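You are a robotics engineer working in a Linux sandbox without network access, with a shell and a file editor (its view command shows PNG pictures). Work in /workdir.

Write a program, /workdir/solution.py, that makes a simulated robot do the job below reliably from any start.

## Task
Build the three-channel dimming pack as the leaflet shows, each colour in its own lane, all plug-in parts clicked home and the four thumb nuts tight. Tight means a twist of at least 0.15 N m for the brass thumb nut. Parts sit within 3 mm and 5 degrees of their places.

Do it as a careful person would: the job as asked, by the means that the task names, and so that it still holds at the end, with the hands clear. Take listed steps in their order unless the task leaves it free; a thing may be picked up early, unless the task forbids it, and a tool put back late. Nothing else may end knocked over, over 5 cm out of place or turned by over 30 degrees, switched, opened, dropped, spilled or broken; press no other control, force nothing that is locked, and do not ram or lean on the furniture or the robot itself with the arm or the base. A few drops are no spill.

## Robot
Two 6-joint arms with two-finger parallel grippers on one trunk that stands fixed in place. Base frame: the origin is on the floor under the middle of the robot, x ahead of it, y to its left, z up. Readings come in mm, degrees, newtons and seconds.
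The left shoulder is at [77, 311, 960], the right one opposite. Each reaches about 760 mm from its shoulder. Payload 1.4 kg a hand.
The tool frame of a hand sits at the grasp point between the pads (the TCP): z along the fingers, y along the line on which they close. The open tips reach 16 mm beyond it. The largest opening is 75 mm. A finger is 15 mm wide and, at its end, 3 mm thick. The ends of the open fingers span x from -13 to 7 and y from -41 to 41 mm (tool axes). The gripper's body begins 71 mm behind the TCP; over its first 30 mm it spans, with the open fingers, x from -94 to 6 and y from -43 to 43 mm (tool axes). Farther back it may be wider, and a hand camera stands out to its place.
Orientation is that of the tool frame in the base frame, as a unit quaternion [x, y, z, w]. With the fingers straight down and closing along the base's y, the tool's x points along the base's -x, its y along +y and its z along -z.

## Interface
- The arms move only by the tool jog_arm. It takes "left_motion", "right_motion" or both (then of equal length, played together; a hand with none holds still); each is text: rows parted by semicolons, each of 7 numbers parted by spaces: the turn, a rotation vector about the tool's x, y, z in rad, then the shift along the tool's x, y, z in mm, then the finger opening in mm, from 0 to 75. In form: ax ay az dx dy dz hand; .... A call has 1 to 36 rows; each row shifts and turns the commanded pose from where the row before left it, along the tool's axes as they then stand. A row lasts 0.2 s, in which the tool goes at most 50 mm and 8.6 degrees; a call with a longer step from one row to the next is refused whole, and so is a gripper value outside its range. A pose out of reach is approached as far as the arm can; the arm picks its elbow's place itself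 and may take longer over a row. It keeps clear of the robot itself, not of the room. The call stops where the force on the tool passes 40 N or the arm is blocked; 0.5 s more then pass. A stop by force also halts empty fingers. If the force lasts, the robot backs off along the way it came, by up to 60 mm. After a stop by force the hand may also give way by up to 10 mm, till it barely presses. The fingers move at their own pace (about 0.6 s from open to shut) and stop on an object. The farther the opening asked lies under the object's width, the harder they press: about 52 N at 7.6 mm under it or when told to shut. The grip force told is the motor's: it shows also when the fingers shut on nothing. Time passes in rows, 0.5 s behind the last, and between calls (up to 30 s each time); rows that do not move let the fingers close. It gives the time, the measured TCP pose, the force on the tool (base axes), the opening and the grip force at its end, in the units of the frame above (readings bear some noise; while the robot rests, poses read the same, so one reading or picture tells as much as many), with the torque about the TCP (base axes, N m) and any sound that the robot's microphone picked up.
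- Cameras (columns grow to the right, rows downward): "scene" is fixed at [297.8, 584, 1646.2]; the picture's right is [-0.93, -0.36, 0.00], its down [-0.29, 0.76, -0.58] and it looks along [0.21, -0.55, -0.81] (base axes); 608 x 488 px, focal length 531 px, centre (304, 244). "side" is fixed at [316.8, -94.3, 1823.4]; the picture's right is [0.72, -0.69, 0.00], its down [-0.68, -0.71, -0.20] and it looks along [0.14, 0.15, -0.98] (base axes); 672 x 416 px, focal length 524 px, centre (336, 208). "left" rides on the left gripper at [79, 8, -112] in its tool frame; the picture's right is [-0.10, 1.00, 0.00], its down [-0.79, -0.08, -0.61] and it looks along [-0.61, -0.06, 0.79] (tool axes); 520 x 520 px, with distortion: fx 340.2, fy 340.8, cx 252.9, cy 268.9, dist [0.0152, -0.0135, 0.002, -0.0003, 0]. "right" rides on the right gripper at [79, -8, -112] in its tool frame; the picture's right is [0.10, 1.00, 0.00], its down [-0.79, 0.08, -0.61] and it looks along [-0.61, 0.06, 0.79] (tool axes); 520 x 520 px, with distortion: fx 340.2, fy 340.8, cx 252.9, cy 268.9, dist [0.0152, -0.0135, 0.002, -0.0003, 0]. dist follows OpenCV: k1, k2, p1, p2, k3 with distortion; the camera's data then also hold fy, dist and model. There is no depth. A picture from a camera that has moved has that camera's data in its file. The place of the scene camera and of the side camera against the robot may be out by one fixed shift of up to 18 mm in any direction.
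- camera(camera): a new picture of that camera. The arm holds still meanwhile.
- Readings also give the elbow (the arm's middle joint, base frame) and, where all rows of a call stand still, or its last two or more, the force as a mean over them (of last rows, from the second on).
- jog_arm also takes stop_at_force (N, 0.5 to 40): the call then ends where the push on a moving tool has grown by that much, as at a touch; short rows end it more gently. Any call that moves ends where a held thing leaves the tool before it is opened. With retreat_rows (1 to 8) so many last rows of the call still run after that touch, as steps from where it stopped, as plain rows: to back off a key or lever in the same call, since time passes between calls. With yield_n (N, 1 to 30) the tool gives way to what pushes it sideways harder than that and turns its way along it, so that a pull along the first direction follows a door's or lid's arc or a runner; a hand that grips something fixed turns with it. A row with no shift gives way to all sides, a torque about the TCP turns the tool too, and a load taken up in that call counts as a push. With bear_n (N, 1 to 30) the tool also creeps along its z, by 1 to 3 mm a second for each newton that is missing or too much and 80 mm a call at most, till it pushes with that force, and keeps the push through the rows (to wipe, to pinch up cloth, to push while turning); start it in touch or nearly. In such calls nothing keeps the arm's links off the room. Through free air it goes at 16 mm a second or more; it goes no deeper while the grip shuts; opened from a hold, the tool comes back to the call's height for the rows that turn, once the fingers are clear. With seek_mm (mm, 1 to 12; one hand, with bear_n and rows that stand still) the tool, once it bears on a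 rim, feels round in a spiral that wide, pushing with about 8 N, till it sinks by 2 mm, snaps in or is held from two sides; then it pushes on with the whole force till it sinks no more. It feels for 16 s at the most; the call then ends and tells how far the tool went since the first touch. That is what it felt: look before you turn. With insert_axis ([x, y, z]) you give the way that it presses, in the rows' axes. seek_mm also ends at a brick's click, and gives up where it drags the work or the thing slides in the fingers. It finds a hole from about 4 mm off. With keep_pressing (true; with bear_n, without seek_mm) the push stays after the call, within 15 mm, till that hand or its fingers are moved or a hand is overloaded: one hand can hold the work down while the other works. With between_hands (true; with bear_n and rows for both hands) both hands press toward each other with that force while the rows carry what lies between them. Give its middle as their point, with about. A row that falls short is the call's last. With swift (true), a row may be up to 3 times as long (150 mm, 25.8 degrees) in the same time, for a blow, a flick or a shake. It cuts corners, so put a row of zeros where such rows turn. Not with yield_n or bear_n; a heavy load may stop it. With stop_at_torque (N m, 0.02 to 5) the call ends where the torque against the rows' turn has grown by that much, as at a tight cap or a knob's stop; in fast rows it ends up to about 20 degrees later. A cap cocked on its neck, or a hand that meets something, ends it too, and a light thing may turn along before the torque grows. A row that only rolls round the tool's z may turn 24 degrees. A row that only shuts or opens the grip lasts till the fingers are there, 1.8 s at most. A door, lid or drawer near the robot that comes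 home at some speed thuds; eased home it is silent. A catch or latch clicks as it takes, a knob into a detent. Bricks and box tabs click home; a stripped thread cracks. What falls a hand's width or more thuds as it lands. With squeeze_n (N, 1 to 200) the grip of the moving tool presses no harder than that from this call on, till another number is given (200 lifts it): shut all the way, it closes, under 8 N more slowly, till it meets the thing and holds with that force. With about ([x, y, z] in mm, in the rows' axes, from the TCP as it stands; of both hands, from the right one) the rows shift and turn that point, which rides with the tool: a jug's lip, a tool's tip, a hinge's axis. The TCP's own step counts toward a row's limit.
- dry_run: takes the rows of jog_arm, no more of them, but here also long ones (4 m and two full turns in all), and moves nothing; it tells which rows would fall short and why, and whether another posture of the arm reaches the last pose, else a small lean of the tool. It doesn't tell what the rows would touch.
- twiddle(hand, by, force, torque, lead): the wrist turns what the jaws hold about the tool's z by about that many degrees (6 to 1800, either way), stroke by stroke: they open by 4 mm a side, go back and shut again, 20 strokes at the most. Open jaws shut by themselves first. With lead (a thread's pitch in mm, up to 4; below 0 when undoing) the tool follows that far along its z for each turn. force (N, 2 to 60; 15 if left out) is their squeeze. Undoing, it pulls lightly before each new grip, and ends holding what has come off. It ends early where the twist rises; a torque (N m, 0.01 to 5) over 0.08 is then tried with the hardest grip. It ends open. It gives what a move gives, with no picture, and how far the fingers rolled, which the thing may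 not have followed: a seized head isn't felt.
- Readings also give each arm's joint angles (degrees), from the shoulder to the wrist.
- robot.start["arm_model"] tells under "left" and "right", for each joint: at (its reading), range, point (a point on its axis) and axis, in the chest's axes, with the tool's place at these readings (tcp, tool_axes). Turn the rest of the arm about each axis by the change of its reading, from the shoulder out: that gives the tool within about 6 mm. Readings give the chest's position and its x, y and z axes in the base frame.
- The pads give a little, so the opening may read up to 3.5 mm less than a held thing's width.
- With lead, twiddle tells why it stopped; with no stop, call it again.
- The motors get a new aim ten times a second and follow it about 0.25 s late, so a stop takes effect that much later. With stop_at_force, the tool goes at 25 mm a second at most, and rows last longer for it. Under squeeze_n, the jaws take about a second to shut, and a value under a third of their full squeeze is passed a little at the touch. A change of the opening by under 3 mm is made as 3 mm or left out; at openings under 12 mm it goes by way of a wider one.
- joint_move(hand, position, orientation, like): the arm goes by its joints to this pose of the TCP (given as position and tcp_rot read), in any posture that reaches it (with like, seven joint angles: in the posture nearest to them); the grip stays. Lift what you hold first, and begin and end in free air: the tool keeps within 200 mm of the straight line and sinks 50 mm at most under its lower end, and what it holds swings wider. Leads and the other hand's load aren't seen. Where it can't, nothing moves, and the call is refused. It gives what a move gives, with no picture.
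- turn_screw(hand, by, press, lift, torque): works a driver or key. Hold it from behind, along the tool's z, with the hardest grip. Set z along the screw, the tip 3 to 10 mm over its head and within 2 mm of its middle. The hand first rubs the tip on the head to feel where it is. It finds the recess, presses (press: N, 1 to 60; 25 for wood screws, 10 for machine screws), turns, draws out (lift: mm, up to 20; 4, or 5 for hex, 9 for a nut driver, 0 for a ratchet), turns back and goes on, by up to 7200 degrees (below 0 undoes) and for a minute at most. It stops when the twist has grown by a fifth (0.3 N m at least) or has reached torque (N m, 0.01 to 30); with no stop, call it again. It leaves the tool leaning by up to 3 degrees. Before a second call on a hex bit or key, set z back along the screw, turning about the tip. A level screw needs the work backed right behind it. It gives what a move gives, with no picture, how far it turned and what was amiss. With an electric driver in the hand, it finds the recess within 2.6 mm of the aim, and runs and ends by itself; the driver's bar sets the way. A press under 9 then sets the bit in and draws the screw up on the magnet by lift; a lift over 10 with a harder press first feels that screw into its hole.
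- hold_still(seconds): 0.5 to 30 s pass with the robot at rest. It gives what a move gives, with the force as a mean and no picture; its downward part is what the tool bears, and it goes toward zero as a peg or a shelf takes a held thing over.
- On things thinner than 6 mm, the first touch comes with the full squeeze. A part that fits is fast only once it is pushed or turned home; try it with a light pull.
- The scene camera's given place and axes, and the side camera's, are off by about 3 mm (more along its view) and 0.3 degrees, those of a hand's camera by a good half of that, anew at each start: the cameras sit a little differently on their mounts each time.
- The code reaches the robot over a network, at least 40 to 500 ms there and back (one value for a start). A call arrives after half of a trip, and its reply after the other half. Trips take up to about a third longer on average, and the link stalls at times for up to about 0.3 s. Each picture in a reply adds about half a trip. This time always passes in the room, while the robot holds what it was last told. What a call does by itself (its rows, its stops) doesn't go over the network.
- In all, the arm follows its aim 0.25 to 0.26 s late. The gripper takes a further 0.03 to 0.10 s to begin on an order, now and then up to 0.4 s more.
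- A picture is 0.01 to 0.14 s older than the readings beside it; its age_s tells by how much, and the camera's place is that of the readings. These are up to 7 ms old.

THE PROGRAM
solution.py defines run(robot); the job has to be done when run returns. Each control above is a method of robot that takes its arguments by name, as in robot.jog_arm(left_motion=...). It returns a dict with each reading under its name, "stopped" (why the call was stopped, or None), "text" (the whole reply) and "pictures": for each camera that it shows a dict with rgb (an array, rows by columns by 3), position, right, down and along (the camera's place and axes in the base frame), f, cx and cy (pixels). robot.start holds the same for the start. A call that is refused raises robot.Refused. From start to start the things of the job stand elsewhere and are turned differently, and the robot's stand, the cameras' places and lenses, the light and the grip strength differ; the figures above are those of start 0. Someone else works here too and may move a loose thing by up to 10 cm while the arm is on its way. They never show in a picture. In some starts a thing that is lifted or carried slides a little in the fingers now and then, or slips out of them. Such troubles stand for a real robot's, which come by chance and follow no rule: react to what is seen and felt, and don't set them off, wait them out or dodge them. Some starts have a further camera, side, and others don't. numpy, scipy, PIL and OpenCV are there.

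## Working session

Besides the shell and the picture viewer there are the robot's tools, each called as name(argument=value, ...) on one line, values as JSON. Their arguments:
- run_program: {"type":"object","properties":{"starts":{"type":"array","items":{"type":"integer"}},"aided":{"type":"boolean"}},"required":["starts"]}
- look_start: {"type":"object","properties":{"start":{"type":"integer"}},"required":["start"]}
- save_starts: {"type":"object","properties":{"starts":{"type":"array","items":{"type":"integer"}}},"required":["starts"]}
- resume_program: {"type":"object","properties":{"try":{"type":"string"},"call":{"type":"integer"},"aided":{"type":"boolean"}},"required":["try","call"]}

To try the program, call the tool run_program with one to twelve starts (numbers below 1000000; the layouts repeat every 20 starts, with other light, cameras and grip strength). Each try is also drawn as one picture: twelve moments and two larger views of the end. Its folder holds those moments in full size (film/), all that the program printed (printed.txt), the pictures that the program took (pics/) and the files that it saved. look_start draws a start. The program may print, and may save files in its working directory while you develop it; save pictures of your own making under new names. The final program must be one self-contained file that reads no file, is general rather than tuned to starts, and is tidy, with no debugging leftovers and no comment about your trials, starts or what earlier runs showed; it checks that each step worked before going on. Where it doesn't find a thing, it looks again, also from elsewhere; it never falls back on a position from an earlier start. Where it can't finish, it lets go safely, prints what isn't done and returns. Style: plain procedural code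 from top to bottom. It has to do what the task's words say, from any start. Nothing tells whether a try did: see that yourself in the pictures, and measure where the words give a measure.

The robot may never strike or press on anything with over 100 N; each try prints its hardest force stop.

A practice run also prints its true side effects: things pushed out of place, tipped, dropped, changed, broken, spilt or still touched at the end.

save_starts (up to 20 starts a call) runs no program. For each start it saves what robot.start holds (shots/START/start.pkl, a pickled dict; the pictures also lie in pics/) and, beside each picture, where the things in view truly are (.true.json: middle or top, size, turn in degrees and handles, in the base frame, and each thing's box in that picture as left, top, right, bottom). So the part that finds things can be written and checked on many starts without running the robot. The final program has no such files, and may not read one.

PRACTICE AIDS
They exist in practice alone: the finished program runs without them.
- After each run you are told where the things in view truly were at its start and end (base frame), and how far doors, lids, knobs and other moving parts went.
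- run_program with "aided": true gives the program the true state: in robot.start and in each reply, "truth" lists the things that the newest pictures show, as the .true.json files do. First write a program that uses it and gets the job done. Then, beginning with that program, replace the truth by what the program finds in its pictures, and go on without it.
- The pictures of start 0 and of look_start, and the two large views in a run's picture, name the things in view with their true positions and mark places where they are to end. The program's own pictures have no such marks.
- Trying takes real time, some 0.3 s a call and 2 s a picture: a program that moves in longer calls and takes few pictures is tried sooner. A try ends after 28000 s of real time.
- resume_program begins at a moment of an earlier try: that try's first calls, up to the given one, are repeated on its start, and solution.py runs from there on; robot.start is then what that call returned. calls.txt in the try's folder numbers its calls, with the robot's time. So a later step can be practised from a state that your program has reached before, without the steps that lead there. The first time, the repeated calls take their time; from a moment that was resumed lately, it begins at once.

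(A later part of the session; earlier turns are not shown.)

View /workdir/tmp/a.png

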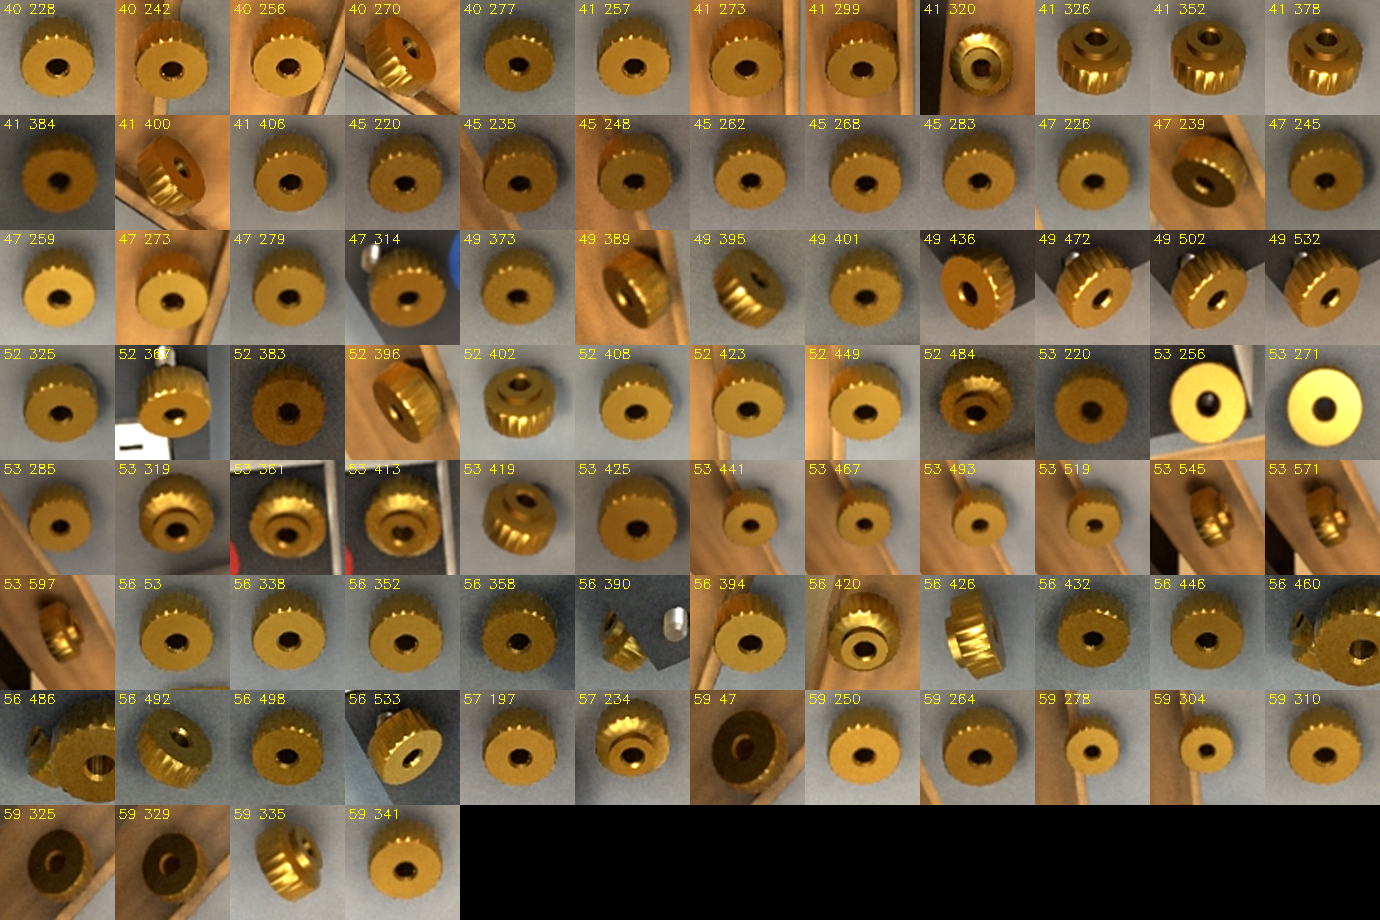

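```bash
cd /workdir; wc -l src/*; cat src/10_head* src/20_arm* src/30_motion*
```

```text
    95 src/10_head.py
   112 src/20_arm.py
   101 src/30_motion.py
    58 src/40_shapes.py
    88 src/45_models.py
   135 src/50_vision.py
   151 src/55_room.py
   155 src/60_calib.py
   224 src/65_find.py
   137 src/68_stock.py
   194 src/70_grasp.py
   174 src/75_handle.py
    96 src/80_plug.py
    58 src/84_plate.py
   125 src/86_nuts.py
   113 src/88_case.py
   121 src/90_job.py
  2137 total
"""Builds the three-channel dimming pack.

The hand cameras do the measuring. Sightings of the fixed case calibrate each arm, shape models fitted to the
pictures give the pose of every part, and a small search finds grasps (with regrasps on the mat where a part lies
the wrong way). Lengths are in mm and angles in radians; poses are 4 x 4 matrices in the base frame.
"""
import itertools
import math

import cv2
import numpy as np
from scipy.optimize import least_squares
from scipy.spatial import ConvexHull
from scipy.spatial.transform import Rotation

DEG = math.pi / 180
UP = np.array([0., 0., 1.])
DOWN = np.diag([-1., 1., -1.])
HANDS = ('left', 'right')

state = {}


class Trouble(Exception):
    """A step did not go as planned."""


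# ---------------------------------------------------------------------------------------------------- geometry

def about(axis, angle):
    """Rotation about a coordinate axis (0, 1 or 2); the angle may be an array."""
    i, j = (axis + 1) % 3, (axis + 2) % 3
    turn = np.zeros(np.shape(angle) + (3, 3))
    turn[..., axis, axis] = 1
    turn[..., i, i] = turn[..., j, j] = np.cos(angle)
    turn[..., j, i] = np.sin(angle)
    turn[..., i, j] = -np.sin(angle)
    return turn


def rotation(vector):
    return Rotation.from_rotvec(np.array(vector, float)).as_matrix()


def rotation_vector(turn):
    return Rotation.from_matrix(turn).as_rotvec()


def frame(position=(0, 0, 0), turn=np.eye(3)):
    position = np.asarray(position, float)
    pose = np.zeros(np.broadcast_shapes(position.shape[:-1], turn.shape[:-2]) + (4, 4))
    pose[..., :3, :3], pose[..., :3, 3], pose[..., 3, 3] = turn, position, 1
    return pose


def inverse(pose):
    back = np.swapaxes(pose[..., :3, :3], -1, -2)
    return frame(-(back @ pose[..., :3, 3:])[..., 0], back)


def carry(pose, points):
    """Points given in a frame, seen from outside it."""
    return np.asarray(points, float) @ np.swapaxes(pose[..., :3, :3], -1, -2) + pose[..., None, :3, 3]


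def nudged(pose, step):
    """The pose shifted by step[:3] and turned about its own origin by step[3:], both in outer axes."""
    step = np.asarray(step, float)
    return frame(pose[..., :3, 3] + step[..., :3], rotation(step[..., 3:]) @ pose[..., :3, :3])


def step_between(start, end):
    """The step for which nudged(start, step) is end."""
    turn = rotation_vector(end[..., :3, :3] @ np.swapaxes(start[..., :3, :3], -1, -2))
    return np.concatenate([end[..., :3, 3] - start[..., :3, 3], turn], -1)


def raised(pose, height):
    return frame(pose[..., :3, 3] + np.multiply.outer(height, UP), pose[..., :3, :3])


def unit(vector):
    return vector / np.maximum(np.linalg.norm(vector, axis=-1, keepdims=True), 1e-9)


def spread(shift, turn):
    """Covariance of a step, from its deviations in mm and degrees."""
    return np.diag(np.r_[np.ones(3) * shift, np.ones(3) * turn * DEG] ** 2)


def tool_turn(yaw, tilt):
    """Fingers down, then leaned forward (camera low) by tilt and turned about the vertical by yaw."""
    return about(2, yaw) @ about(1, -tilt) @ DOWN


# ---------------------------------------------------------------------------------------------------- arm model

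SHOULDER = {'left': np.array([60., 300., 960.]), 'right': np.array([60., -300., 960.])}
SHOULDER_OFFSET, UPPER_ARM, FOREARM, WRIST_LINK = 20., 264., np.array([245., 0., 60.]), 74.
WRIST_TO_TCP = np.array([44., 0., 166.3])
JOINT_LOW = np.array([-140, -87, -61, -177, -86, -117]) * DEG
JOINT_HIGH = np.array([140, 117, 84, -3, 86, 117]) * DEG
STIFFNESS = np.array([80., 80., 80., 10., 10., 10.]) * 1000
FRICTION = np.array([.28, .45, .3, .3, .3, .35]) * DEG
BACKLASH = .13 * DEG
LINK_WEIGHTS = np.array([12., 9., 4.5, 4., 7.])
BAR_CORNER = np.array([170., 440., 866.])
HAND_BALLS = np.array([[0, 24, 8, 8], [0, -24, 8, 8], [-44, 0, -83, 66], [81, 0, -119, 16], [-44, 0, -166, 67]], float)


def arm_chain(hand, joints):
    """Tool pose, a point on each joint axis, and the axes. At zero the upper arm stands and the fingers hang."""
    swing = about(2, joints[..., 0])
    upper, fore, wrist = (swing @ about(1, joints[..., 1:k].sum(-1)) for k in (2, 3, 4))
    bent = wrist @ about(0, joints[..., 4])
    turn = bent @ about(2, joints[..., 5]) @ DOWN
    shoulder = SHOULDER[hand] + SHOULDER_OFFSET * swing[..., 0]
    elbow = shoulder + UPPER_ARM * upper[..., 2]
    knuckle = elbow + fore @ FOREARM
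    centre = knuckle - WRIST_LINK * wrist[..., 2]
    points = np.stack([SHOULDER[hand] + 0 * shoulder, shoulder, elbow, knuckle, centre, centre], -2)
    axes = np.stack([swing[..., 2], swing[..., 1], swing[..., 1], swing[..., 1], wrist[..., 0], bent[..., 2]], -2)
    return frame(centre + turn @ WRIST_TO_TCP, turn), points, axes


def arm_pose(hand, joints):
    return arm_chain(hand, joints)[0]


def arm_joints(hand, pose, least_bend=1.):
    """Joints for a tool pose. A pose beyond reach is drawn in towards the shoulder, at its own height."""
    centre = pose[..., :3, 3] - pose[..., :3, :3] @ WRIST_TO_TCP - SHOULDER[hand]
    swing = np.arctan2(centre[..., 1], centre[..., 0])
    rest = about(2, -swing) @ pose[..., :3, :3] @ DOWN
    pitch = np.arctan2(rest[..., 0, 2], rest[..., 2, 2])
    out = np.hypot(centre[..., 0], centre[..., 1]) - SHOULDER_OFFSET + WRIST_LINK * np.sin(pitch)
    up = centre[..., 2] + WRIST_LINK * np.cos(pitch)
    length, crook = np.linalg.norm(FOREARM), math.atan2(FOREARM[0], FOREARM[2])
    cosine = (out ** 2 + up ** 2 - UPPER_ARM ** 2 - length ** 2) / (2 * UPPER_ARM * length)
    bend = np.arccos(np.clip(cosine, -1, math.cos(least_bend * DEG)))
    along, across = UPPER_ARM + length * np.cos(bend), length * np.sin(bend)
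    lean = np.arccos(np.clip(up / np.hypot(along, across), -1, 1)) - np.arctan2(across, along)
    return np.stack([swing, lean, bend - crook, pitch - lean - bend + crook, -np.arcsin(np.clip(rest[..., 1, 2], -1, 1)),
                     np.arctan2(rest[..., 1, 0], rest[..., 1, 1])], -1)


def arm_jacobian(hand, joints, point=None):
    """Step of a point on the tool (the TCP by default) for each radian of each joint."""
    pose, points, axes = arm_chain(hand, joints)
    point = pose[:3, 3] if point is None else point
    return np.vstack([np.cross(axes, point - points).T, axes.T])


def gravity_torques(hand, joints):
    pose, points, axes = arm_chain(hand, joints)
    gripper = carry(pose, [[-44, 0, -90]])
    masses = np.concatenate([(points[..., 1:4, :] + points[..., 2:5, :]) / 2, points[..., 5:, :], gripper], -2)
    borne = (np.arange(5) >= np.arange(6)[:, None] - 1) * LINK_WEIGHTS
    levers = borne @ masses - borne.sum(1)[:, None] * points
    return (np.cross(levers, -UP) * axes).sum(-1) / 1000


def joint_errors(hand, joints, terms=None):
    """How far the joints truly lie from their readings: an offset and a sag under gravity."""
    terms = state[hand]['terms'] if terms is None else terms
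    return terms[:6] + terms[6:12] * gravity_torques(hand, joints)


def camera_mount(hand, terms=None):
    terms = state[hand]['terms'] if terms is None else terms
    return nudged(state[hand]['mount'], terms[12:18])


def true_pose(hand, joints, terms=None):
    terms = state[hand]['terms'] if terms is None else terms
    return frame(terms[18:]) @ arm_pose(hand, joints + joint_errors(hand, joints, terms))


def readings_for(hand, pose):
    """The joint readings at which the tool truly has this pose."""
    joints = arm_joints(hand, frame(-state[hand]['terms'][18:]) @ pose, 18.)
    return np.clip(joints - joint_errors(hand, joints - joint_errors(hand, joints)), JOINT_LOW, JOINT_HIGH)


def body_room(hand, joints):
    """How far the hand stays from the bar that carries the arms, from its own shoulder and from its upper arm."""
    pose, points, _ = arm_chain(hand, joints)
    balls, shoulder, upper = carry(pose, HAND_BALLS[:, :3]), points[..., 1:2, :], points[..., 2:3, :] - points[..., 1:2, :]
    beyond = np.stack([balls[..., 0], np.abs(balls[..., 1]), balls[..., 2]], -1) - BAR_CORNER
    bar = np.linalg.norm(np.maximum(beyond, 0), axis=-1) + np.minimum(beyond.max(-1), 0)
    base = np.linalg.norm(balls - SHOULDER[hand] + 40 * UP, axis=-1) - 92
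    share = np.clip(((balls - shoulder) * upper).sum(-1, keepdims=True) / UPPER_ARM ** 2, 0, 1)
    arm = np.linalg.norm(balls - shoulder - share * upper, axis=-1) - 50
    return (np.minimum(np.minimum(bar, base), arm) - HAND_BALLS[:, 3]).min(-1)


def joint_slack(hand, pose):
    """The least room, in degrees, that any joint has left at a pose; negative where it can't be reached.

    Room to the robot's own body counts as well. Each setback allows a closer pass; the arm keeps clear by itself.
    """
    true = arm_joints(hand, frame(-state[hand]['terms'][18:]) @ pose)
    read = true - joint_errors(hand, true)
    slack = np.minimum(np.minimum(read - JOINT_LOW, JOINT_HIGH - read).min(-1), true[..., 2] - JOINT_LOW[2] - 3 * DEG)
    return np.minimum(slack / DEG, body_room(hand, read) / 3 + min(state['setbacks'], 4))


# ---------------------------------------------------------------------------------------------------- moving

def reading(hand, name):
    return state['reply'][f'{hand}_{name}']


def read_pose(hand):
    return frame(reading(hand, 'position'), Rotation.from_quat(reading(hand, 'tcp_rot')).as_matrix())


def read_joints(hand):
    """The joints as read, but for the first: it bears no weight, so its link trails the motor by the backlash."""
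    return np.r_[state[hand]['swing'], arm_joints(hand, read_pose(hand))[1:]]


def take_reply(reply):
    state['reply'] = reply
    state['sounds'] += reply['text'].partition('heard:')[2]
    for hand in HANDS:
        motor = arm_joints(hand, read_pose(hand))[0]
        state[hand]['swing'] = np.clip(state[hand].get('swing', motor), motor - BACKLASH, motor + BACKLASH)


def tool_pose(hand):
    return true_pose(hand, read_joints(hand))


def play(hand, aims, gaps=None, **options):
    """Commands one joint aim a row. Tells whether the rows ran through."""
    arm = state[hand]
    gaps = [arm['gap']] * len(aims) if gaps is None else gaps
    poses = arm_pose(hand, np.vstack([arm['aim'], np.clip(aims, JOINT_LOW, JOINT_HIGH)]))
    steps = inverse(poses[:-1]) @ poses[1:]
    rows = [' '.join(f'{value:.5f}' for value in (*rotation_vector(step[:3, :3]), *step[:3, 3], gap))
            for step, gap in zip(steps, gaps)]
    for first in range(0, len(rows), 36):
        take_reply(state['robot'].jog_arm(**{hand + '_motion': '; '.join(rows[first:first + 36])}, **options))
        if state['reply']['stopped']:
            arm.update(aim=np.clip(read_joints(hand), JOINT_LOW, JOINT_HIGH), gap=gaps[first], anchored=False)
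            return False
    arm.update(aim=arm_joints(hand, poses[-1]), gap=gaps[-1])
    return True


def paced(hand, corners, pace=1.):
    """Rows through joint aims, eased in and out, at a share of the top speed."""
    corners = np.clip(corners, JOINT_LOW, JOINT_HIGH)
    fine = np.vstack([np.linspace(a, b, 12, endpoint=False) for a, b in zip(corners, corners[1:])] + [corners[-1]])
    poses = arm_pose(hand, fine)
    steps = step_between(poses[:-1], poses[1:])
    effort = np.maximum(np.linalg.norm(steps[:, :3], axis=1) / 46, np.linalg.norm(steps[:, 3:], axis=1) / (8 * DEG))
    clock = np.r_[0, np.cumsum(effort / pace + 1e-9)]
    speeds = np.ones(math.ceil(clock[-1] + 1))
    speeds[[0, -1]] = .5
    marks = np.cumsum(speeds) / speeds.sum() * clock[-1]
    return np.column_stack([np.interp(marks, clock, column) for column in fine.T])


def straight(hand, start, end):
    """Joint readings along a straight line of the tool."""
    step = step_between(start, end)
    count = math.ceil(max(np.linalg.norm(step[:3]) / 12, np.linalg.norm(step[3:]) / (4 * DEG), 1))
    return readings_for(hand, nudged(start, np.linspace(0, 1, count + 1)[1:, None] * step))


def follow(hand, corners, pace=1., gap=None, learn=.4):
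    """Takes the arm through joint readings, aiming past them by its friction and by the droop that it has learned."""
    arm = state[hand]
    corners = np.vstack([read_joints(hand), corners])
    drag, aims = arm['aim'] - corners[0] - arm['droop'], [arm['aim']]
    for before, after in zip(corners, corners[1:]):
        share = np.minimum(np.abs(after - before) / (.15 * DEG), 1)
        drag = (1 - share) * np.clip(drag, -FRICTION, FRICTION) + share * FRICTION * np.sign(after - before)
        aims.append(after + arm['droop'] + drag)
    rows = paced(hand, aims, pace)
    if not play(hand, rows, None if gap is None else [gap] * len(rows)):
        raise Trouble(f'the {hand} arm was stopped: {state["reply"]["stopped"]}')
    miss = corners[-1] - read_joints(hand)
    if np.abs(miss).max() > 8 * DEG:
        arm.update(aim=np.clip(read_joints(hand), JOINT_LOW, JOINT_HIGH), anchored=False)
        raise Trouble(f'the {hand} arm fell short of its goal')
    arm['droop'] = np.clip(arm['droop'] + learn * np.clip(miss, -DEG, DEG), -2 * DEG, 2 * DEG)


def anchor(hand):
    """Makes the commanded pose known, in free air."""
    joints = np.clip(read_joints(hand) + state[hand]['droop'], JOINT_LOW + 2 * DEG, JOINT_HIGH - 2 * DEG)
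    pose = arm_pose(hand, joints)
    side = 1 if hand == 'left' else -1
    like = np.insert(joints / DEG * [-side, 1, 1, 1, side, side] + [0, 0, 90, 90, 90, 0], 2, 0)
    take_reply(state['robot'].joint_move(hand=hand, position=pose[:3, 3].tolist(), like=like.tolist(),
                                         orientation=Rotation.from_matrix(pose[:3, :3]).as_quat().tolist()))
    state[hand].update(aim=joints, anchored=True)


def set_gap(hand, gap, **options):
    """Moves the fingers and gives the opening that they reach."""
    play(hand, [state[hand]['aim']], [float(np.clip(gap, 0, 75))], **options)
    return reading(hand, 'finger_gap')
```

```bash
cd /workdir; cat src/40* src/45* src/50* src/55*
```

```text
# ---------------------------------------------------------------------------------------------------- shapes

def rectangle(length, width, z, x=0., y=0.):
    """Corners of a level rectangle that is length long in x and width wide in y."""
    return np.array([[x + i * length / 2, y + j * width / 2, z] for i, j in ((1, 1), (-1, 1), (-1, -1), (1, -1))])


def circle(radius, z, x=0., y=0., count=20):
    angles = np.arange(count) * 2 * math.pi / count
    return np.column_stack([x + radius * np.cos(angles), y + radius * np.sin(angles), np.full(count, float(z))])


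def block(length, width, bottom, top, x=0., y=0.):
    return np.vstack([rectangle(length, width, bottom, x, y), rectangle(length, width, top, x, y)])


def drum(radius, bottom, top, x=0., y=0., count=20):
    return np.vstack([circle(radius, bottom, x, y, count), circle(radius, top, x, y, count)])


def loop(points):
    return np.vstack([points, points[:1]])


def make_shape(solids, lines=(), screens=(), spacing=3.):
    """A model from convex solids (whose edges show), drawn lines, and convex screens (which only hide things)."""
    planes, first, edges = [], [], []
    for index, points in enumerate([*solids, *screens]):
        hull = ConvexHull(points)
        first.append(len(planes))
        planes.extend(np.unique(hull.equations.round(4), axis=0))
        for face, others in enumerate(hull.neighbors if index < len(solids) else []):
            for other in others[others > face]:
                normals = hull.equations[[face, other], :3]
                ends = points[np.intersect1d(hull.simplices[face], hull.simplices[other])]
                if normals[0] @ normals[1] < .9995:
                    edges.append((*ends, normals if normals[0] @ normals[1] > .75 else np.zeros((2, 3))))
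    edges += [(a, b, np.zeros((2, 3))) for line in lines for a, b in zip(line, line[1:])]
    samples = []
    for a, b, normals in edges:
        count = max(1, round(np.linalg.norm(b - a) / spacing))
        samples += [(a + (b - a) * (k + .5) / count, unit(b - a), normals) for k in range(count)]
    at, along, sides = (np.array(column) for column in zip(*samples))
    return dict(solids=[*solids, *screens], corners=np.vstack([*solids, *screens]), planes=np.array(planes),
                first=first, at=at, along=along, sides=sides)


def blocks_sight(shape, pose, eye, points, swell):
    """Which of the points the shape, swollen by so many mm, hides from the eye."""
    eye, points = (eye - pose[:3, 3]) @ pose[:3, :3], (points - pose[:3, 3]) @ pose[:3, :3]
    normals = shape['planes'][:, :3]
    rates = (points - eye) @ normals.T + 1e-9
    shares = (swell - shape['planes'][:, 3] - normals @ eye) / rates
    enter = np.maximum.reduceat(np.where(rates < 0, shares, 0), shape['first'], 1)
    leave = np.minimum.reduceat(np.where(rates > 0, shares, 1), shape['first'], 1)
    return (np.maximum(enter, 0) < np.minimum(leave, 1)).any(1)


# ---------------------------------------------------------------------------------------------------- the kit

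LANES = (62., 0., -62.)
STUDS = [(x, y) for x in (53., -53.) for y in (103., -103.)]
SOCKETS = {'outlet': (37., 28., 34.), 'fuse': (1., 12., 24.), 'dimmer': (-35., 30., 36.)}
BOARD_Z, RIM, STUD_TOP, POST, CASE_FOOT, MAT_DROP, TABLE_DROP = 761., 26.3, 36.3, 6.8, 5., 9.5, 20.5


def case_shape():
    """The open case. Its origin is the middle of the board; x points away from the dimmers' side."""
    lines, screens = [], []
    for side in (-1, 1):
        screens += [block(2.7, 232, -CASE_FOOT, RIM, x=side * 64.65), block(132, 2.7, -CASE_FOOT, RIM, y=side * 114.65)]
        for inset, z in ((.1, RIM), (2.75, RIM), (4.3, 0), (.1, -CASE_FOOT)):
            lines += [np.array([[side * (66 - inset), y, z] for y in (-108, 108)]),
                      np.array([[x, side * (116 - inset), z] for x in (-58, 58)])]
    for (x, length, width), y in itertools.product(SOCKETS.values(), LANES):
        lines += [loop(rectangle(length + 2 * out, width + 2 * out, z, x, y))
                  for out, z in ((.25, 0), (.25, 4.7), (1.75, 6.8), (3.4, 6.8), (3.4, 0))]
        for side in (-1, 1):
            screens += [np.vstack([block(3.1, width + 6.8, 0, 4.7, x + side * (length / 2 + 1.85), y),
                                   rectangle(1.6, width + 6.8, 6.8, x + side * (length / 2 + 2.6), y)]),
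                        np.vstack([block(length + 6.8, 3.1, 0, 4.7, x, y + side * (width / 2 + 1.85)),
                                   rectangle(length + 6.8, 1.6, 6.8, x, y + side * (width / 2 + 2.6))])]
    screens += [drum(radius, 0, top, x, y, 6) for x, y in STUDS for radius, top in ((5.5, RIM), (3.3, STUD_TOP))]
    return make_shape([], lines, screens, 5.)


FINGER = np.array([[14.5, -5, 2.6], [12, -8, 2.8], [4, -15, 3.7], [-3, -23, 4.9], [-10, -32, 6.2], [-18, -43, 9],
                   [-29, -62, 13.6], [-38, -96, 17.3], [-71, -96, 25]])
FINGER_EDGE = 6.5


def finger_slices(gap):
    """Both fingers as convex slices; FINGER holds a height, how far the blade reaches back there, and its thickness."""
    return [np.array([[x, side * (gap / 2 + y), z] for z, back, thick in pair for x in (FINGER_EDGE, back)
                      for y in (0, thick)]) for side in (-1, 1) for pair in zip(FINGER, FINGER[1:])]


def gripper_shape(gap):
    if ('gripper', gap) not in state:
        state['gripper', gap] = make_shape([block(104, 104, -130, -69, x=-44)], screens=finger_slices(gap), spacing=99)
    return state['gripper', gap]


def fingertips_shape():
    """The outlines of the wide open fingers' ends."""
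    lines = []
    for side in (-1, 1):
        back = np.array([[x, side * 37.5, z] for z, x, _ in FINGER[:3]])
        front = np.array([[FINGER_EDGE, side * (37.5 + thick), z] for z, _, thick in FINGER[:6]])
        across = np.array([0, side * FINGER[0, 2], 0])
        lines += [back, front, np.array([back[0], back[0] + across]), np.array([front[0] - across, front[0]])]
    return make_shape([], lines, finger_slices(75.), 1.)


def plate_shape():
    """The face plate. Its origin is the middle of its top."""
    solids, lines = [block(132, 232, -3, 0)], [loop(circle(3.7, 0, x, y, 12)) for x, y in STUDS]
    for y in LANES:
        lines += [loop(circle(radius, 0, -35, y, count)) for radius, count in ((20.2, 32), (16.65, 32), (4.3, 12))]
        lines += [loop(rectangle(30, 36, 0, 37, y))]
        solids += [np.vstack([drum(5, 0, POST - .8, 1, y), circle(4.2, POST, 1, y)])]
    return make_shape(solids, lines, [block(52, 6.2, 0, 28, 7, y) for y in (-31, 31)], 4.)


def kind(colours, size, solids, lines=(), marks=(), body=1, round_body=False):
    """A kind of part, centred on its body. Marks are spots that stand out on its top or bottom face."""
    return dict(colours=colours, size=np.array(size, float), shape=make_shape(solids, lines, spacing=2.),
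                body=np.vstack(solids[:body]), marks=np.array(marks, float).reshape(-1, 3), round=round_body)


LANE_COLOURS = ('red', 'green', 'blue')
COLOURS = (*LANE_COLOURS, 'yellow', 'white')
CASE, PLATE, FINGERTIPS, PLATE_SEAT = case_shape(), plate_shape(), fingertips_shape(), frame([0, 0, RIM + 3])
KINDS = {
    'outlet': kind(['white'], (28, 34, 32), [block(27.8, 33.8, -16, 16)],
                   [loop(rectangle(8.9, 2.3, 16, 0, y)) for y in (-6.3, 6.3)], [(0, -6.3, 16), (0, 6.3, 16)]),
    'fuse': kind(['yellow'], (12, 24, 22), [block(11.6, 23.7, -10.85, 10.85)],
                 [loop(rectangle(4.2, 2.4, 11.1, 0, y)) for y in (-7, 7)], [(0, -7, 11.2), (0, 7, 11.2)]),
    'dimmer': kind(LANE_COLOURS, (30, 36, 24), [block(29.5, 35.5, -11.8, 11.8), drum(3, 11.8, 33.5)], marks=[(0, 0, 14)]),
    'nut': kind(['yellow'], (24, 24, 9), [drum(11.9, -4.5, 4.5, count=28), drum(7.1, -8.5, -4.5)],
                [loop(circle(3.6, z, count=12)) for z in (-8.5, 4.5)], [(0, 0, 4.5), (0, 0, -8.5)], 2, True),
    'lens': kind(LANE_COLOURS, (17, 17, 8), [np.vstack([circle(8.3, -4)] + [
        circle(8.3 * math.cos(angle), 4 + 5.6 * math.sin(angle)) for angle in np.arange(0, 90, 20) * DEG])], round_body=True),
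    'knob': kind(LANE_COLOURS, (26, 26, 18), [np.vstack([circle(13.85, -9, count=28), circle(12.8, 9.2, count=28)])],
                 marks=[(0, 0, -9)], round_body=True),
}
# ---------------------------------------------------------------------------------------------------- pictures

VIEW_SHIFT = 1.6


def picture_pose(picture):
    turn = Rotation.from_matrix(np.column_stack([picture['right'], picture['down'], picture['along']])).as_matrix()
    return frame(picture['position'], turn)


def make_view(picture, hand=None):
    smooth = cv2.GaussianBlur(picture['rgb'].astype(np.float32), (0, 0), .7)
    view = dict(image=smooth.round().astype(np.uint8),
                slopes=[cv2.Scharr(smooth, -1, *way).round().astype(np.int16) for way in ((1, 0), (0, 1))],
                focal=np.array([picture['f'], picture.get('fy', picture['f'])]), hand=hand, camera=picture_pose(picture),
                centre=np.array([picture['cx'], picture['cy']]), lens=np.array(picture.get('dist', [0.] * 5), float))
    if hand:
        view.update(joints=read_joints(hand), gap=reading(hand, 'finger_gap'))
        place_view(view)
    return view


def place_view(view):
    """Sets a hand camera's view where the present calibration puts it."""
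    view['tool'] = true_pose(view['hand'], view['joints'])
    view['camera'] = view['tool'] @ camera_mount(view['hand'])


def look(camera):
    reply = state['robot'].camera(camera=camera)
    state['sounds'] += reply['text'].partition('heard:')[2]
    return make_view(reply['pictures'][camera], camera if camera in HANDS else None)


def project(view, points):
    local = (points - view['camera'][:3, 3]) @ view['camera'][:3, :3]
    flat = local[..., :2] / np.maximum(local[..., 2:], 1)
    k1, k2, p1, p2, _ = view['lens']
    square = np.minimum((flat ** 2).sum(-1, keepdims=True), 2)
    bent = flat * (1 + k1 * square + k2 * square ** 2 + 2 * flat @ [[p2], [p1]]) + square * [p2, p1]
    return bent * view['focal'] + view['centre']


def rays(view, pixels):
    lens = np.array([[view['focal'][0], 0, view['centre'][0]], [0, view['focal'][1], view['centre'][1]], [0, 0, 1]])
    flat = cv2.undistortPoints(np.array(pixels, float).reshape(-1, 1, 2), lens, view['lens']).reshape(-1, 2)
    return unit(np.column_stack([flat, np.ones(len(flat))]) @ view['camera'][:3, :3].T)


def on_level(view, pixels, z):
    ways = rays(view, pixels)
    return view['camera'][:3, 3] + ways * (z - view['camera'][2, 3]) / np.minimum(ways[:, 2:], -.02)


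def sample(image, pixels):
    """Picture values at an array of pixel positions."""
    flat = np.asarray(pixels, np.float32).reshape(-1, pixels.shape[-2], 2)
    values = cv2.remap(image, flat, None, cv2.INTER_CUBIC, borderMode=cv2.BORDER_REPLICATE)
    return values.astype(np.float32).reshape(pixels.shape[:-1] + image.shape[2:])


def in_sight(view, points, blockers=(), swell=1.):
    """Which points lie in the picture, behind neither the hand nor one of the (shape, pose) blockers."""
    pixels = project(view, points)
    seen = ((pixels > 3) & (pixels < np.array(view['image'].shape[1::-1]) - 4)).all(-1)
    if view['hand']:
        blockers = [*blockers, (gripper_shape(round(view['gap'])), view['tool'])]
    for shape, pose in blockers:
        seen[seen] = ~blocks_sight(shape, pose, view['camera'][:3, 3], points[seen], swell)
    return seen


def edge_evidence(view, shape, pose, blockers, reach):
    """For each visible edge sample: how a step of the pose moves it, and the picture's edges near it."""
    eye, axes = view['camera'][:3, 3], view['camera'][:3, :3]
    facing = (shape['sides'] * (carry(inverse(pose), [eye]) - shape['at'])[:, None]).sum(-1)
    index = np.flatnonzero(facing[:, 0] * facing[:, 1] <= 0)
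    at, along = carry(pose, shape['at'][index]), shape['along'][index] @ pose[:3, :3].T
    seen = (np.abs((unit(at - eye) * along).sum(1)) < .96) & in_sight(view, at, blockers)
    seen[seen] = ~blocks_sight(shape, pose, eye, at[seen], -.12)
    if seen.sum() < 6:
        return None
    at, along, index = at[seen], along[seen], index[seen]
    pixels = project(view, at)
    tangent = unit(project(view, at + along) - pixels)
    normal = tangent[:, ::-1] * [1, -1]
    offsets = np.arange(-reach - .5, reach + .6, .5)
    probes = pixels[:, None] + normal[:, None] * offsets[:, None]
    slopes = np.stack([sample(slope, probes) for slope in view['slopes']], -1) / 32
    across, lengthwise = (np.linalg.norm((slopes * way[:, None, None]).sum(-1), axis=-1) for way in (normal, tangent))
    left, middle, right = across[:, :-2], across[:, 1:-1], across[:, 2:]
    strength = np.where((middle > left) & (middle >= right), np.maximum(middle - 1.5 * lengthwise[:, 1:-1], 0), 0)
    peaks = offsets[1:-1] + .25 * (left - right) / np.minimum(left - 2 * middle + right, -1e-6)
    best = np.argsort(-strength, 1)[:, :2 + int(reach / 3)]
    strength, peaks = np.take_along_axis(strength, best, 1), np.take_along_axis(np.clip(peaks, -99, 99), best, 1)
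    local = (at - eye) @ axes
    pull = np.column_stack([normal, -(normal * local[:, :2]).sum(1) / local[:, 2]]) / local[:, 2:] @ axes.T
    pull *= view['focal'][0]
    return np.hstack([pull, np.cross(at - pose[:3, 3], pull)]), peaks, strength ** 2 / (strength ** 2 + 25), index


def fit_edges(views, shape, pose, prior, blockers=(), reaches=(8, 3), tries=1, guess=None):
    """The pose, near the given one, at which the shape's edges fall on the pictures' edges.

    Gives a dict with the pose, the information that the pictures hold on it, the number of samples in sight and the
    share of them that match. Each of several views may be a little shifted; the dict holds these shifts, too.
    """
    start, pose, extra = pose, pose if guess is None else guess, 3 * len(views) * (len(views) > 1)
    firmness = np.diag(np.r_[np.zeros(6), np.full(extra, VIEW_SHIFT ** -2)])
    firmness[:6, :6] = np.linalg.inv(prior)
    for stage, reach in enumerate(reaches):
        found = [(k, edge_evidence(view, shape, pose, blockers, reach)) for k, view in enumerate(views)]
        found = [(k, *evidence) for k, evidence in found if evidence]
        if not found:
            return dict(pose=start, information=np.zeros((6, 6)), count=0, match=0., shifts=np.zeros((len(views), 3)))
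        moves = np.vstack([np.hstack([move, np.kron(np.arange(extra // 3) == k, move[:, :3])]) for k, move, *_ in found])
        peaks, weights = (np.vstack([entry[column] for entry in found]) for column in (2, 3))
        home = np.r_[step_between(pose, start), np.zeros(extra)]
        steps = np.zeros((tries if stage == 0 else 1, 6 + extra))
        steps[1:, :6] = np.random.default_rng(0).multivariate_normal(np.zeros(6), prior, len(steps) - 1)
        worth = min(1, 60 * len(found) / len(moves))
        for blur in np.geomspace(reach / (3 if len(steps) > 1 else 2), .6, 9):
            belief = weights * np.exp(-.5 * ((peaks - (steps @ moves.T)[..., None]) / blur) ** 2)
            total = belief.sum(-1) + 1e-9
            trust = total / (total + .15) * worth / max(blur / 2, .4) ** 2
            information = moves.T @ (trust[..., None] * moves)
            wanted = (trust * (belief * peaks).sum(-1) / total) @ moves + firmness @ home
            steps = np.linalg.solve(information + firmness, wanted[..., None])[..., 0]
        best = np.argmax(worth * np.log(total + .15).sum(1) - .5 * ((steps - home) @ firmness * (steps - home)).sum(1))
        pose = nudged(pose, steps[best, :6])
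    return dict(pose=pose, information=information[best, :6, :6], count=len(moves),
                match=float(np.minimum(total[best] / .6, 1).mean()),
                shifts=steps[best, 6:].reshape(-1, 3) if extra else np.zeros((1, 3)))


# ---------------------------------------------------------------------------------------------------- finding a way

MAP_CORNER, MAP_SIZE = np.array([0., -900.]), (1000, 1700)
HEADROOM = 62.
BAR = make_shape([block(260, 860, 815, 895, 30)], spacing=999)
TABLE = block(700, 1200, -99, -TABLE_DROP, 100)
MAT = block(310, 758, -TABLE_DROP, -MAT_DROP, -45.5, -8)
SURROUNDINGS = [block(900, 200, -99, 900, 0, -690), block(300, 300, -99, 40, 210, 585),
                *(block(100, 480, -99, 60 * k - 20, 145 + 20 * k, -10) for k in range(1, 7))]


def hand_points(gap):
    """Points on the outside of the gripper, its camera and the wrist, in the tool frame."""
    lengths = np.r_[0, np.cumsum(np.linalg.norm(np.diff(FINGER[:, :2], axis=0), axis=1))]
    back = np.column_stack([np.interp(np.arange(0, lengths[-1] - 15, 6), lengths, column) for column in FINGER.T])
    front = [(z, FINGER_EDGE, np.interp(-z, -FINGER[:, 0], FINGER[:, 2])) for z in np.arange(FINGER[0, 0], -70, -7)]
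    fingers = [[x, side * (gap / 2 + y), z] for z, x, thick in [*back, *front] for side in (-1, 1) for y in (0, thick)]
    body = [[x, y, z] for x in (-98, 10) for y in np.linspace(-48, 48, 7) for z in (-68, -100)]
    camera = [[x, y, z] for x, z in ((90, -100), (104, -118), (70, -114), (50, -116), (28, -116)) for y in (-20, -7, 7, 20)]
    return np.vstack([fingers, body, camera, circle(45, -170, -44, count=6), circle(45, -250, -44, count=6)])


def height_map(things, swell=2):
    """The top of everything over each mm of the floor plan, for (solids, pose) pairs on the station."""
    tops = np.full(MAP_SIZE, 600, np.float32)
    placed = [carry(pose, points) for solids, pose in things for points in solids]
    for points in sorted(placed, key=lambda points: points[:, 2].max()):
        outline = cv2.convexHull(np.round((points[:, :2] - MAP_CORNER)[:, ::-1] * 8).astype(np.int32))
        cv2.fillConvexPoly(tops, outline, float(points[:, 2].max()), shift=3)
    return cv2.dilate(tops, cv2.getStructuringElement(cv2.MORPH_ELLIPSE, (2 * swell + 1,) * 2))


def clearance(tops, poses, points):
    """How high the points of each pose stay over the map."""
    placed = carry(poses, points)
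    cells = np.clip(np.rint(placed[..., :2] - MAP_CORNER).astype(int), 0, np.array(MAP_SIZE) - 1)
    return (placed[..., 2] - tops[cells[..., 0], cells[..., 1]]).min(-1)


def fixtures():
    """Table, mat, wall, cloth, leaflet, the rack that the plate comes on, and the case."""
    if 'case' not in state:
        return [([TABLE], frame([500, 0, BOARD_Z]))]
    return [([TABLE, MAT, *SURROUNDINGS, *state['rack']], state['station']),
            ([block(132, 232, -9, 0), *CASE['solids']], state['case'])]


def obstacles(without=()):
    return fixtures() + [(part['shape']['solids'], part['pose']) for part in state['parts']
                         if not any(part is other for other in without)]


def moving_points(hand):
    """The gripper with what it holds."""
    points, held = hand_points(state[hand]['gap']), state[hand].get('held')
    return np.vstack([points, carry(held['grip'], held['shape']['corners'])]) if held else points


def overhead(pose, points):
    """The pose, lifted where needed so that the points pass over everything on the mat."""
    return raised(pose, max(0., BOARD_Z + HEADROOM - carry(pose, points)[:, 2].min()))


def travel(hand, goal, gap=None, pace=1.):
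    """Takes the tool straight up, across and straight down to the goal."""
    if not state[hand]['anchored']:
        rise(hand)
    start, points = tool_pose(hand), moving_points(hand)
    tops = height_map(obstacles(), 8)
    for extra in (0, 25, 50, 90, 140):
        lift, drop = raised(overhead(start, points), extra), raised(overhead(goal, points), extra)
        across = np.linspace(readings_for(hand, lift), readings_for(hand, drop), 24)
        if min(clearance(tops, true_pose(hand, across[2:-2]), points).min(), body_room(hand, across[2:-2]).min()) > 8:
            break
    follow(hand, np.vstack([straight(hand, start, lift), across, straight(hand, drop, goal)]), pace, gap)


def rise(hand):
    """Lifts the tool clear of the work, and makes its commanded pose known if a stop has lost it."""
    start = tool_pose(hand)
    follow(hand, straight(hand, start, overhead(raised(start, 10.), moving_points(hand))), .5)
    if not state[hand]['anchored']:
        anchor(hand)


def nudge(hand, step, pace=.5):
    """Shifts the commanded pose by a small step, taking up the first joint's backlash."""
    arm = state[hand]
    aim = arm_joints(hand, nudged(arm_pose(hand, arm['aim']), step))
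    swing = aim[0] - arm['aim'][0]
    slack = arm['swing'] - arm_joints(hand, read_pose(hand))[0] + BACKLASH * np.sign(swing)
    aim[0] += slack * min(1, abs(swing) / (.04 * DEG)) ** 2
    if not play(hand, paced(hand, [arm['aim'], aim], pace)):
        raise Trouble(f'the {hand} arm was stopped: {state["reply"]["stopped"]}')


def settle(hand, goal, within):
    """Creeps up on a goal close by, without leaning on whatever may be in the way."""
    spent = np.zeros(3)
    for _ in range(4):
        error = step_between(tool_pose(hand), goal)
        askew = np.linalg.norm(error[3:]) > .6 * DEG
        shift = np.clip(spent + .9 * error[:3], -4, 4) - spent
        if np.linalg.norm(shift) < .9 * within and not askew:
            break
        nudge(hand, np.r_[shift, .8 * askew * error[3:]])
        spent += shift


def park(hand):
    side = 1 if hand == 'left' else -1
    pose = frame(SHOULDER[hand] + [205, side * 115, 50], tool_turn(side * 20 * DEG, 0))
    if np.linalg.norm(tool_pose(hand)[:3, 3] - pose[:3, 3]) > 40:
        travel(hand, pose)


def take_turn(hand):
    """Clears the other arm away so that this one can work."""
    park(HANDS[1 - HANDS.index(hand)])


def bearing(hand, point):
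    return math.atan2(point[1] - SHOULDER[hand][1], point[0] - SHOULDER[hand][0])


def viewpoint(hand, target, heading, slant, distance, row=125):
    """The reachable tool pose nearest to the wish that shows the target at a row in the picture's middle."""
    turns, slants, ranges = (grid.ravel() for grid in np.meshgrid(
        np.arange(-180, 180, 10) * DEG, np.arange(-10, 71, 5) * DEG, distance * np.array([1, 1.15, 1.35, 1.6])))
    mount = camera_mount(hand)
    ray = mount[:3, :3] @ unit(np.array([0, (row - 269) / 340, 1]))
    poses = frame(target, tool_turn(heading + turns, slants - math.atan2(-ray[0], ray[2])))
    poses = poses @ frame(-mount[:3, 3] - ranges[:, None] * ray)
    cost = np.abs(turns) * (.3 + math.sin(abs(slant))) + np.abs(slants - slant) + np.log(ranges / distance)
    order = np.argsort(cost)
    order = order[~blocks_sight(BAR, np.eye(4), np.array(target, float), (poses[order] @ mount)[:, :3, 3], 15)]
    order = order[joint_slack(hand, poses[order]) > 5][:200]
    order = order[clearance(height_map(obstacles(), 10), poses[order], moving_points(hand)) > 20]
    order = order[carry(poses[order], moving_points(hand))[..., 2].min(-1) > BOARD_Z + 45]
    return (poses[order[0]], cost[order[0]]) if len(order) else (None, math.inf)


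def look_at(hand, target, heading, slant, distance, gap=None):
    """A view of the target, or None if the arm can't get one."""
    pose = viewpoint(hand, target, heading, slant, distance)[0]
    if pose is None:
        return None
    travel(hand, pose, gap)
    return look(hand)
```

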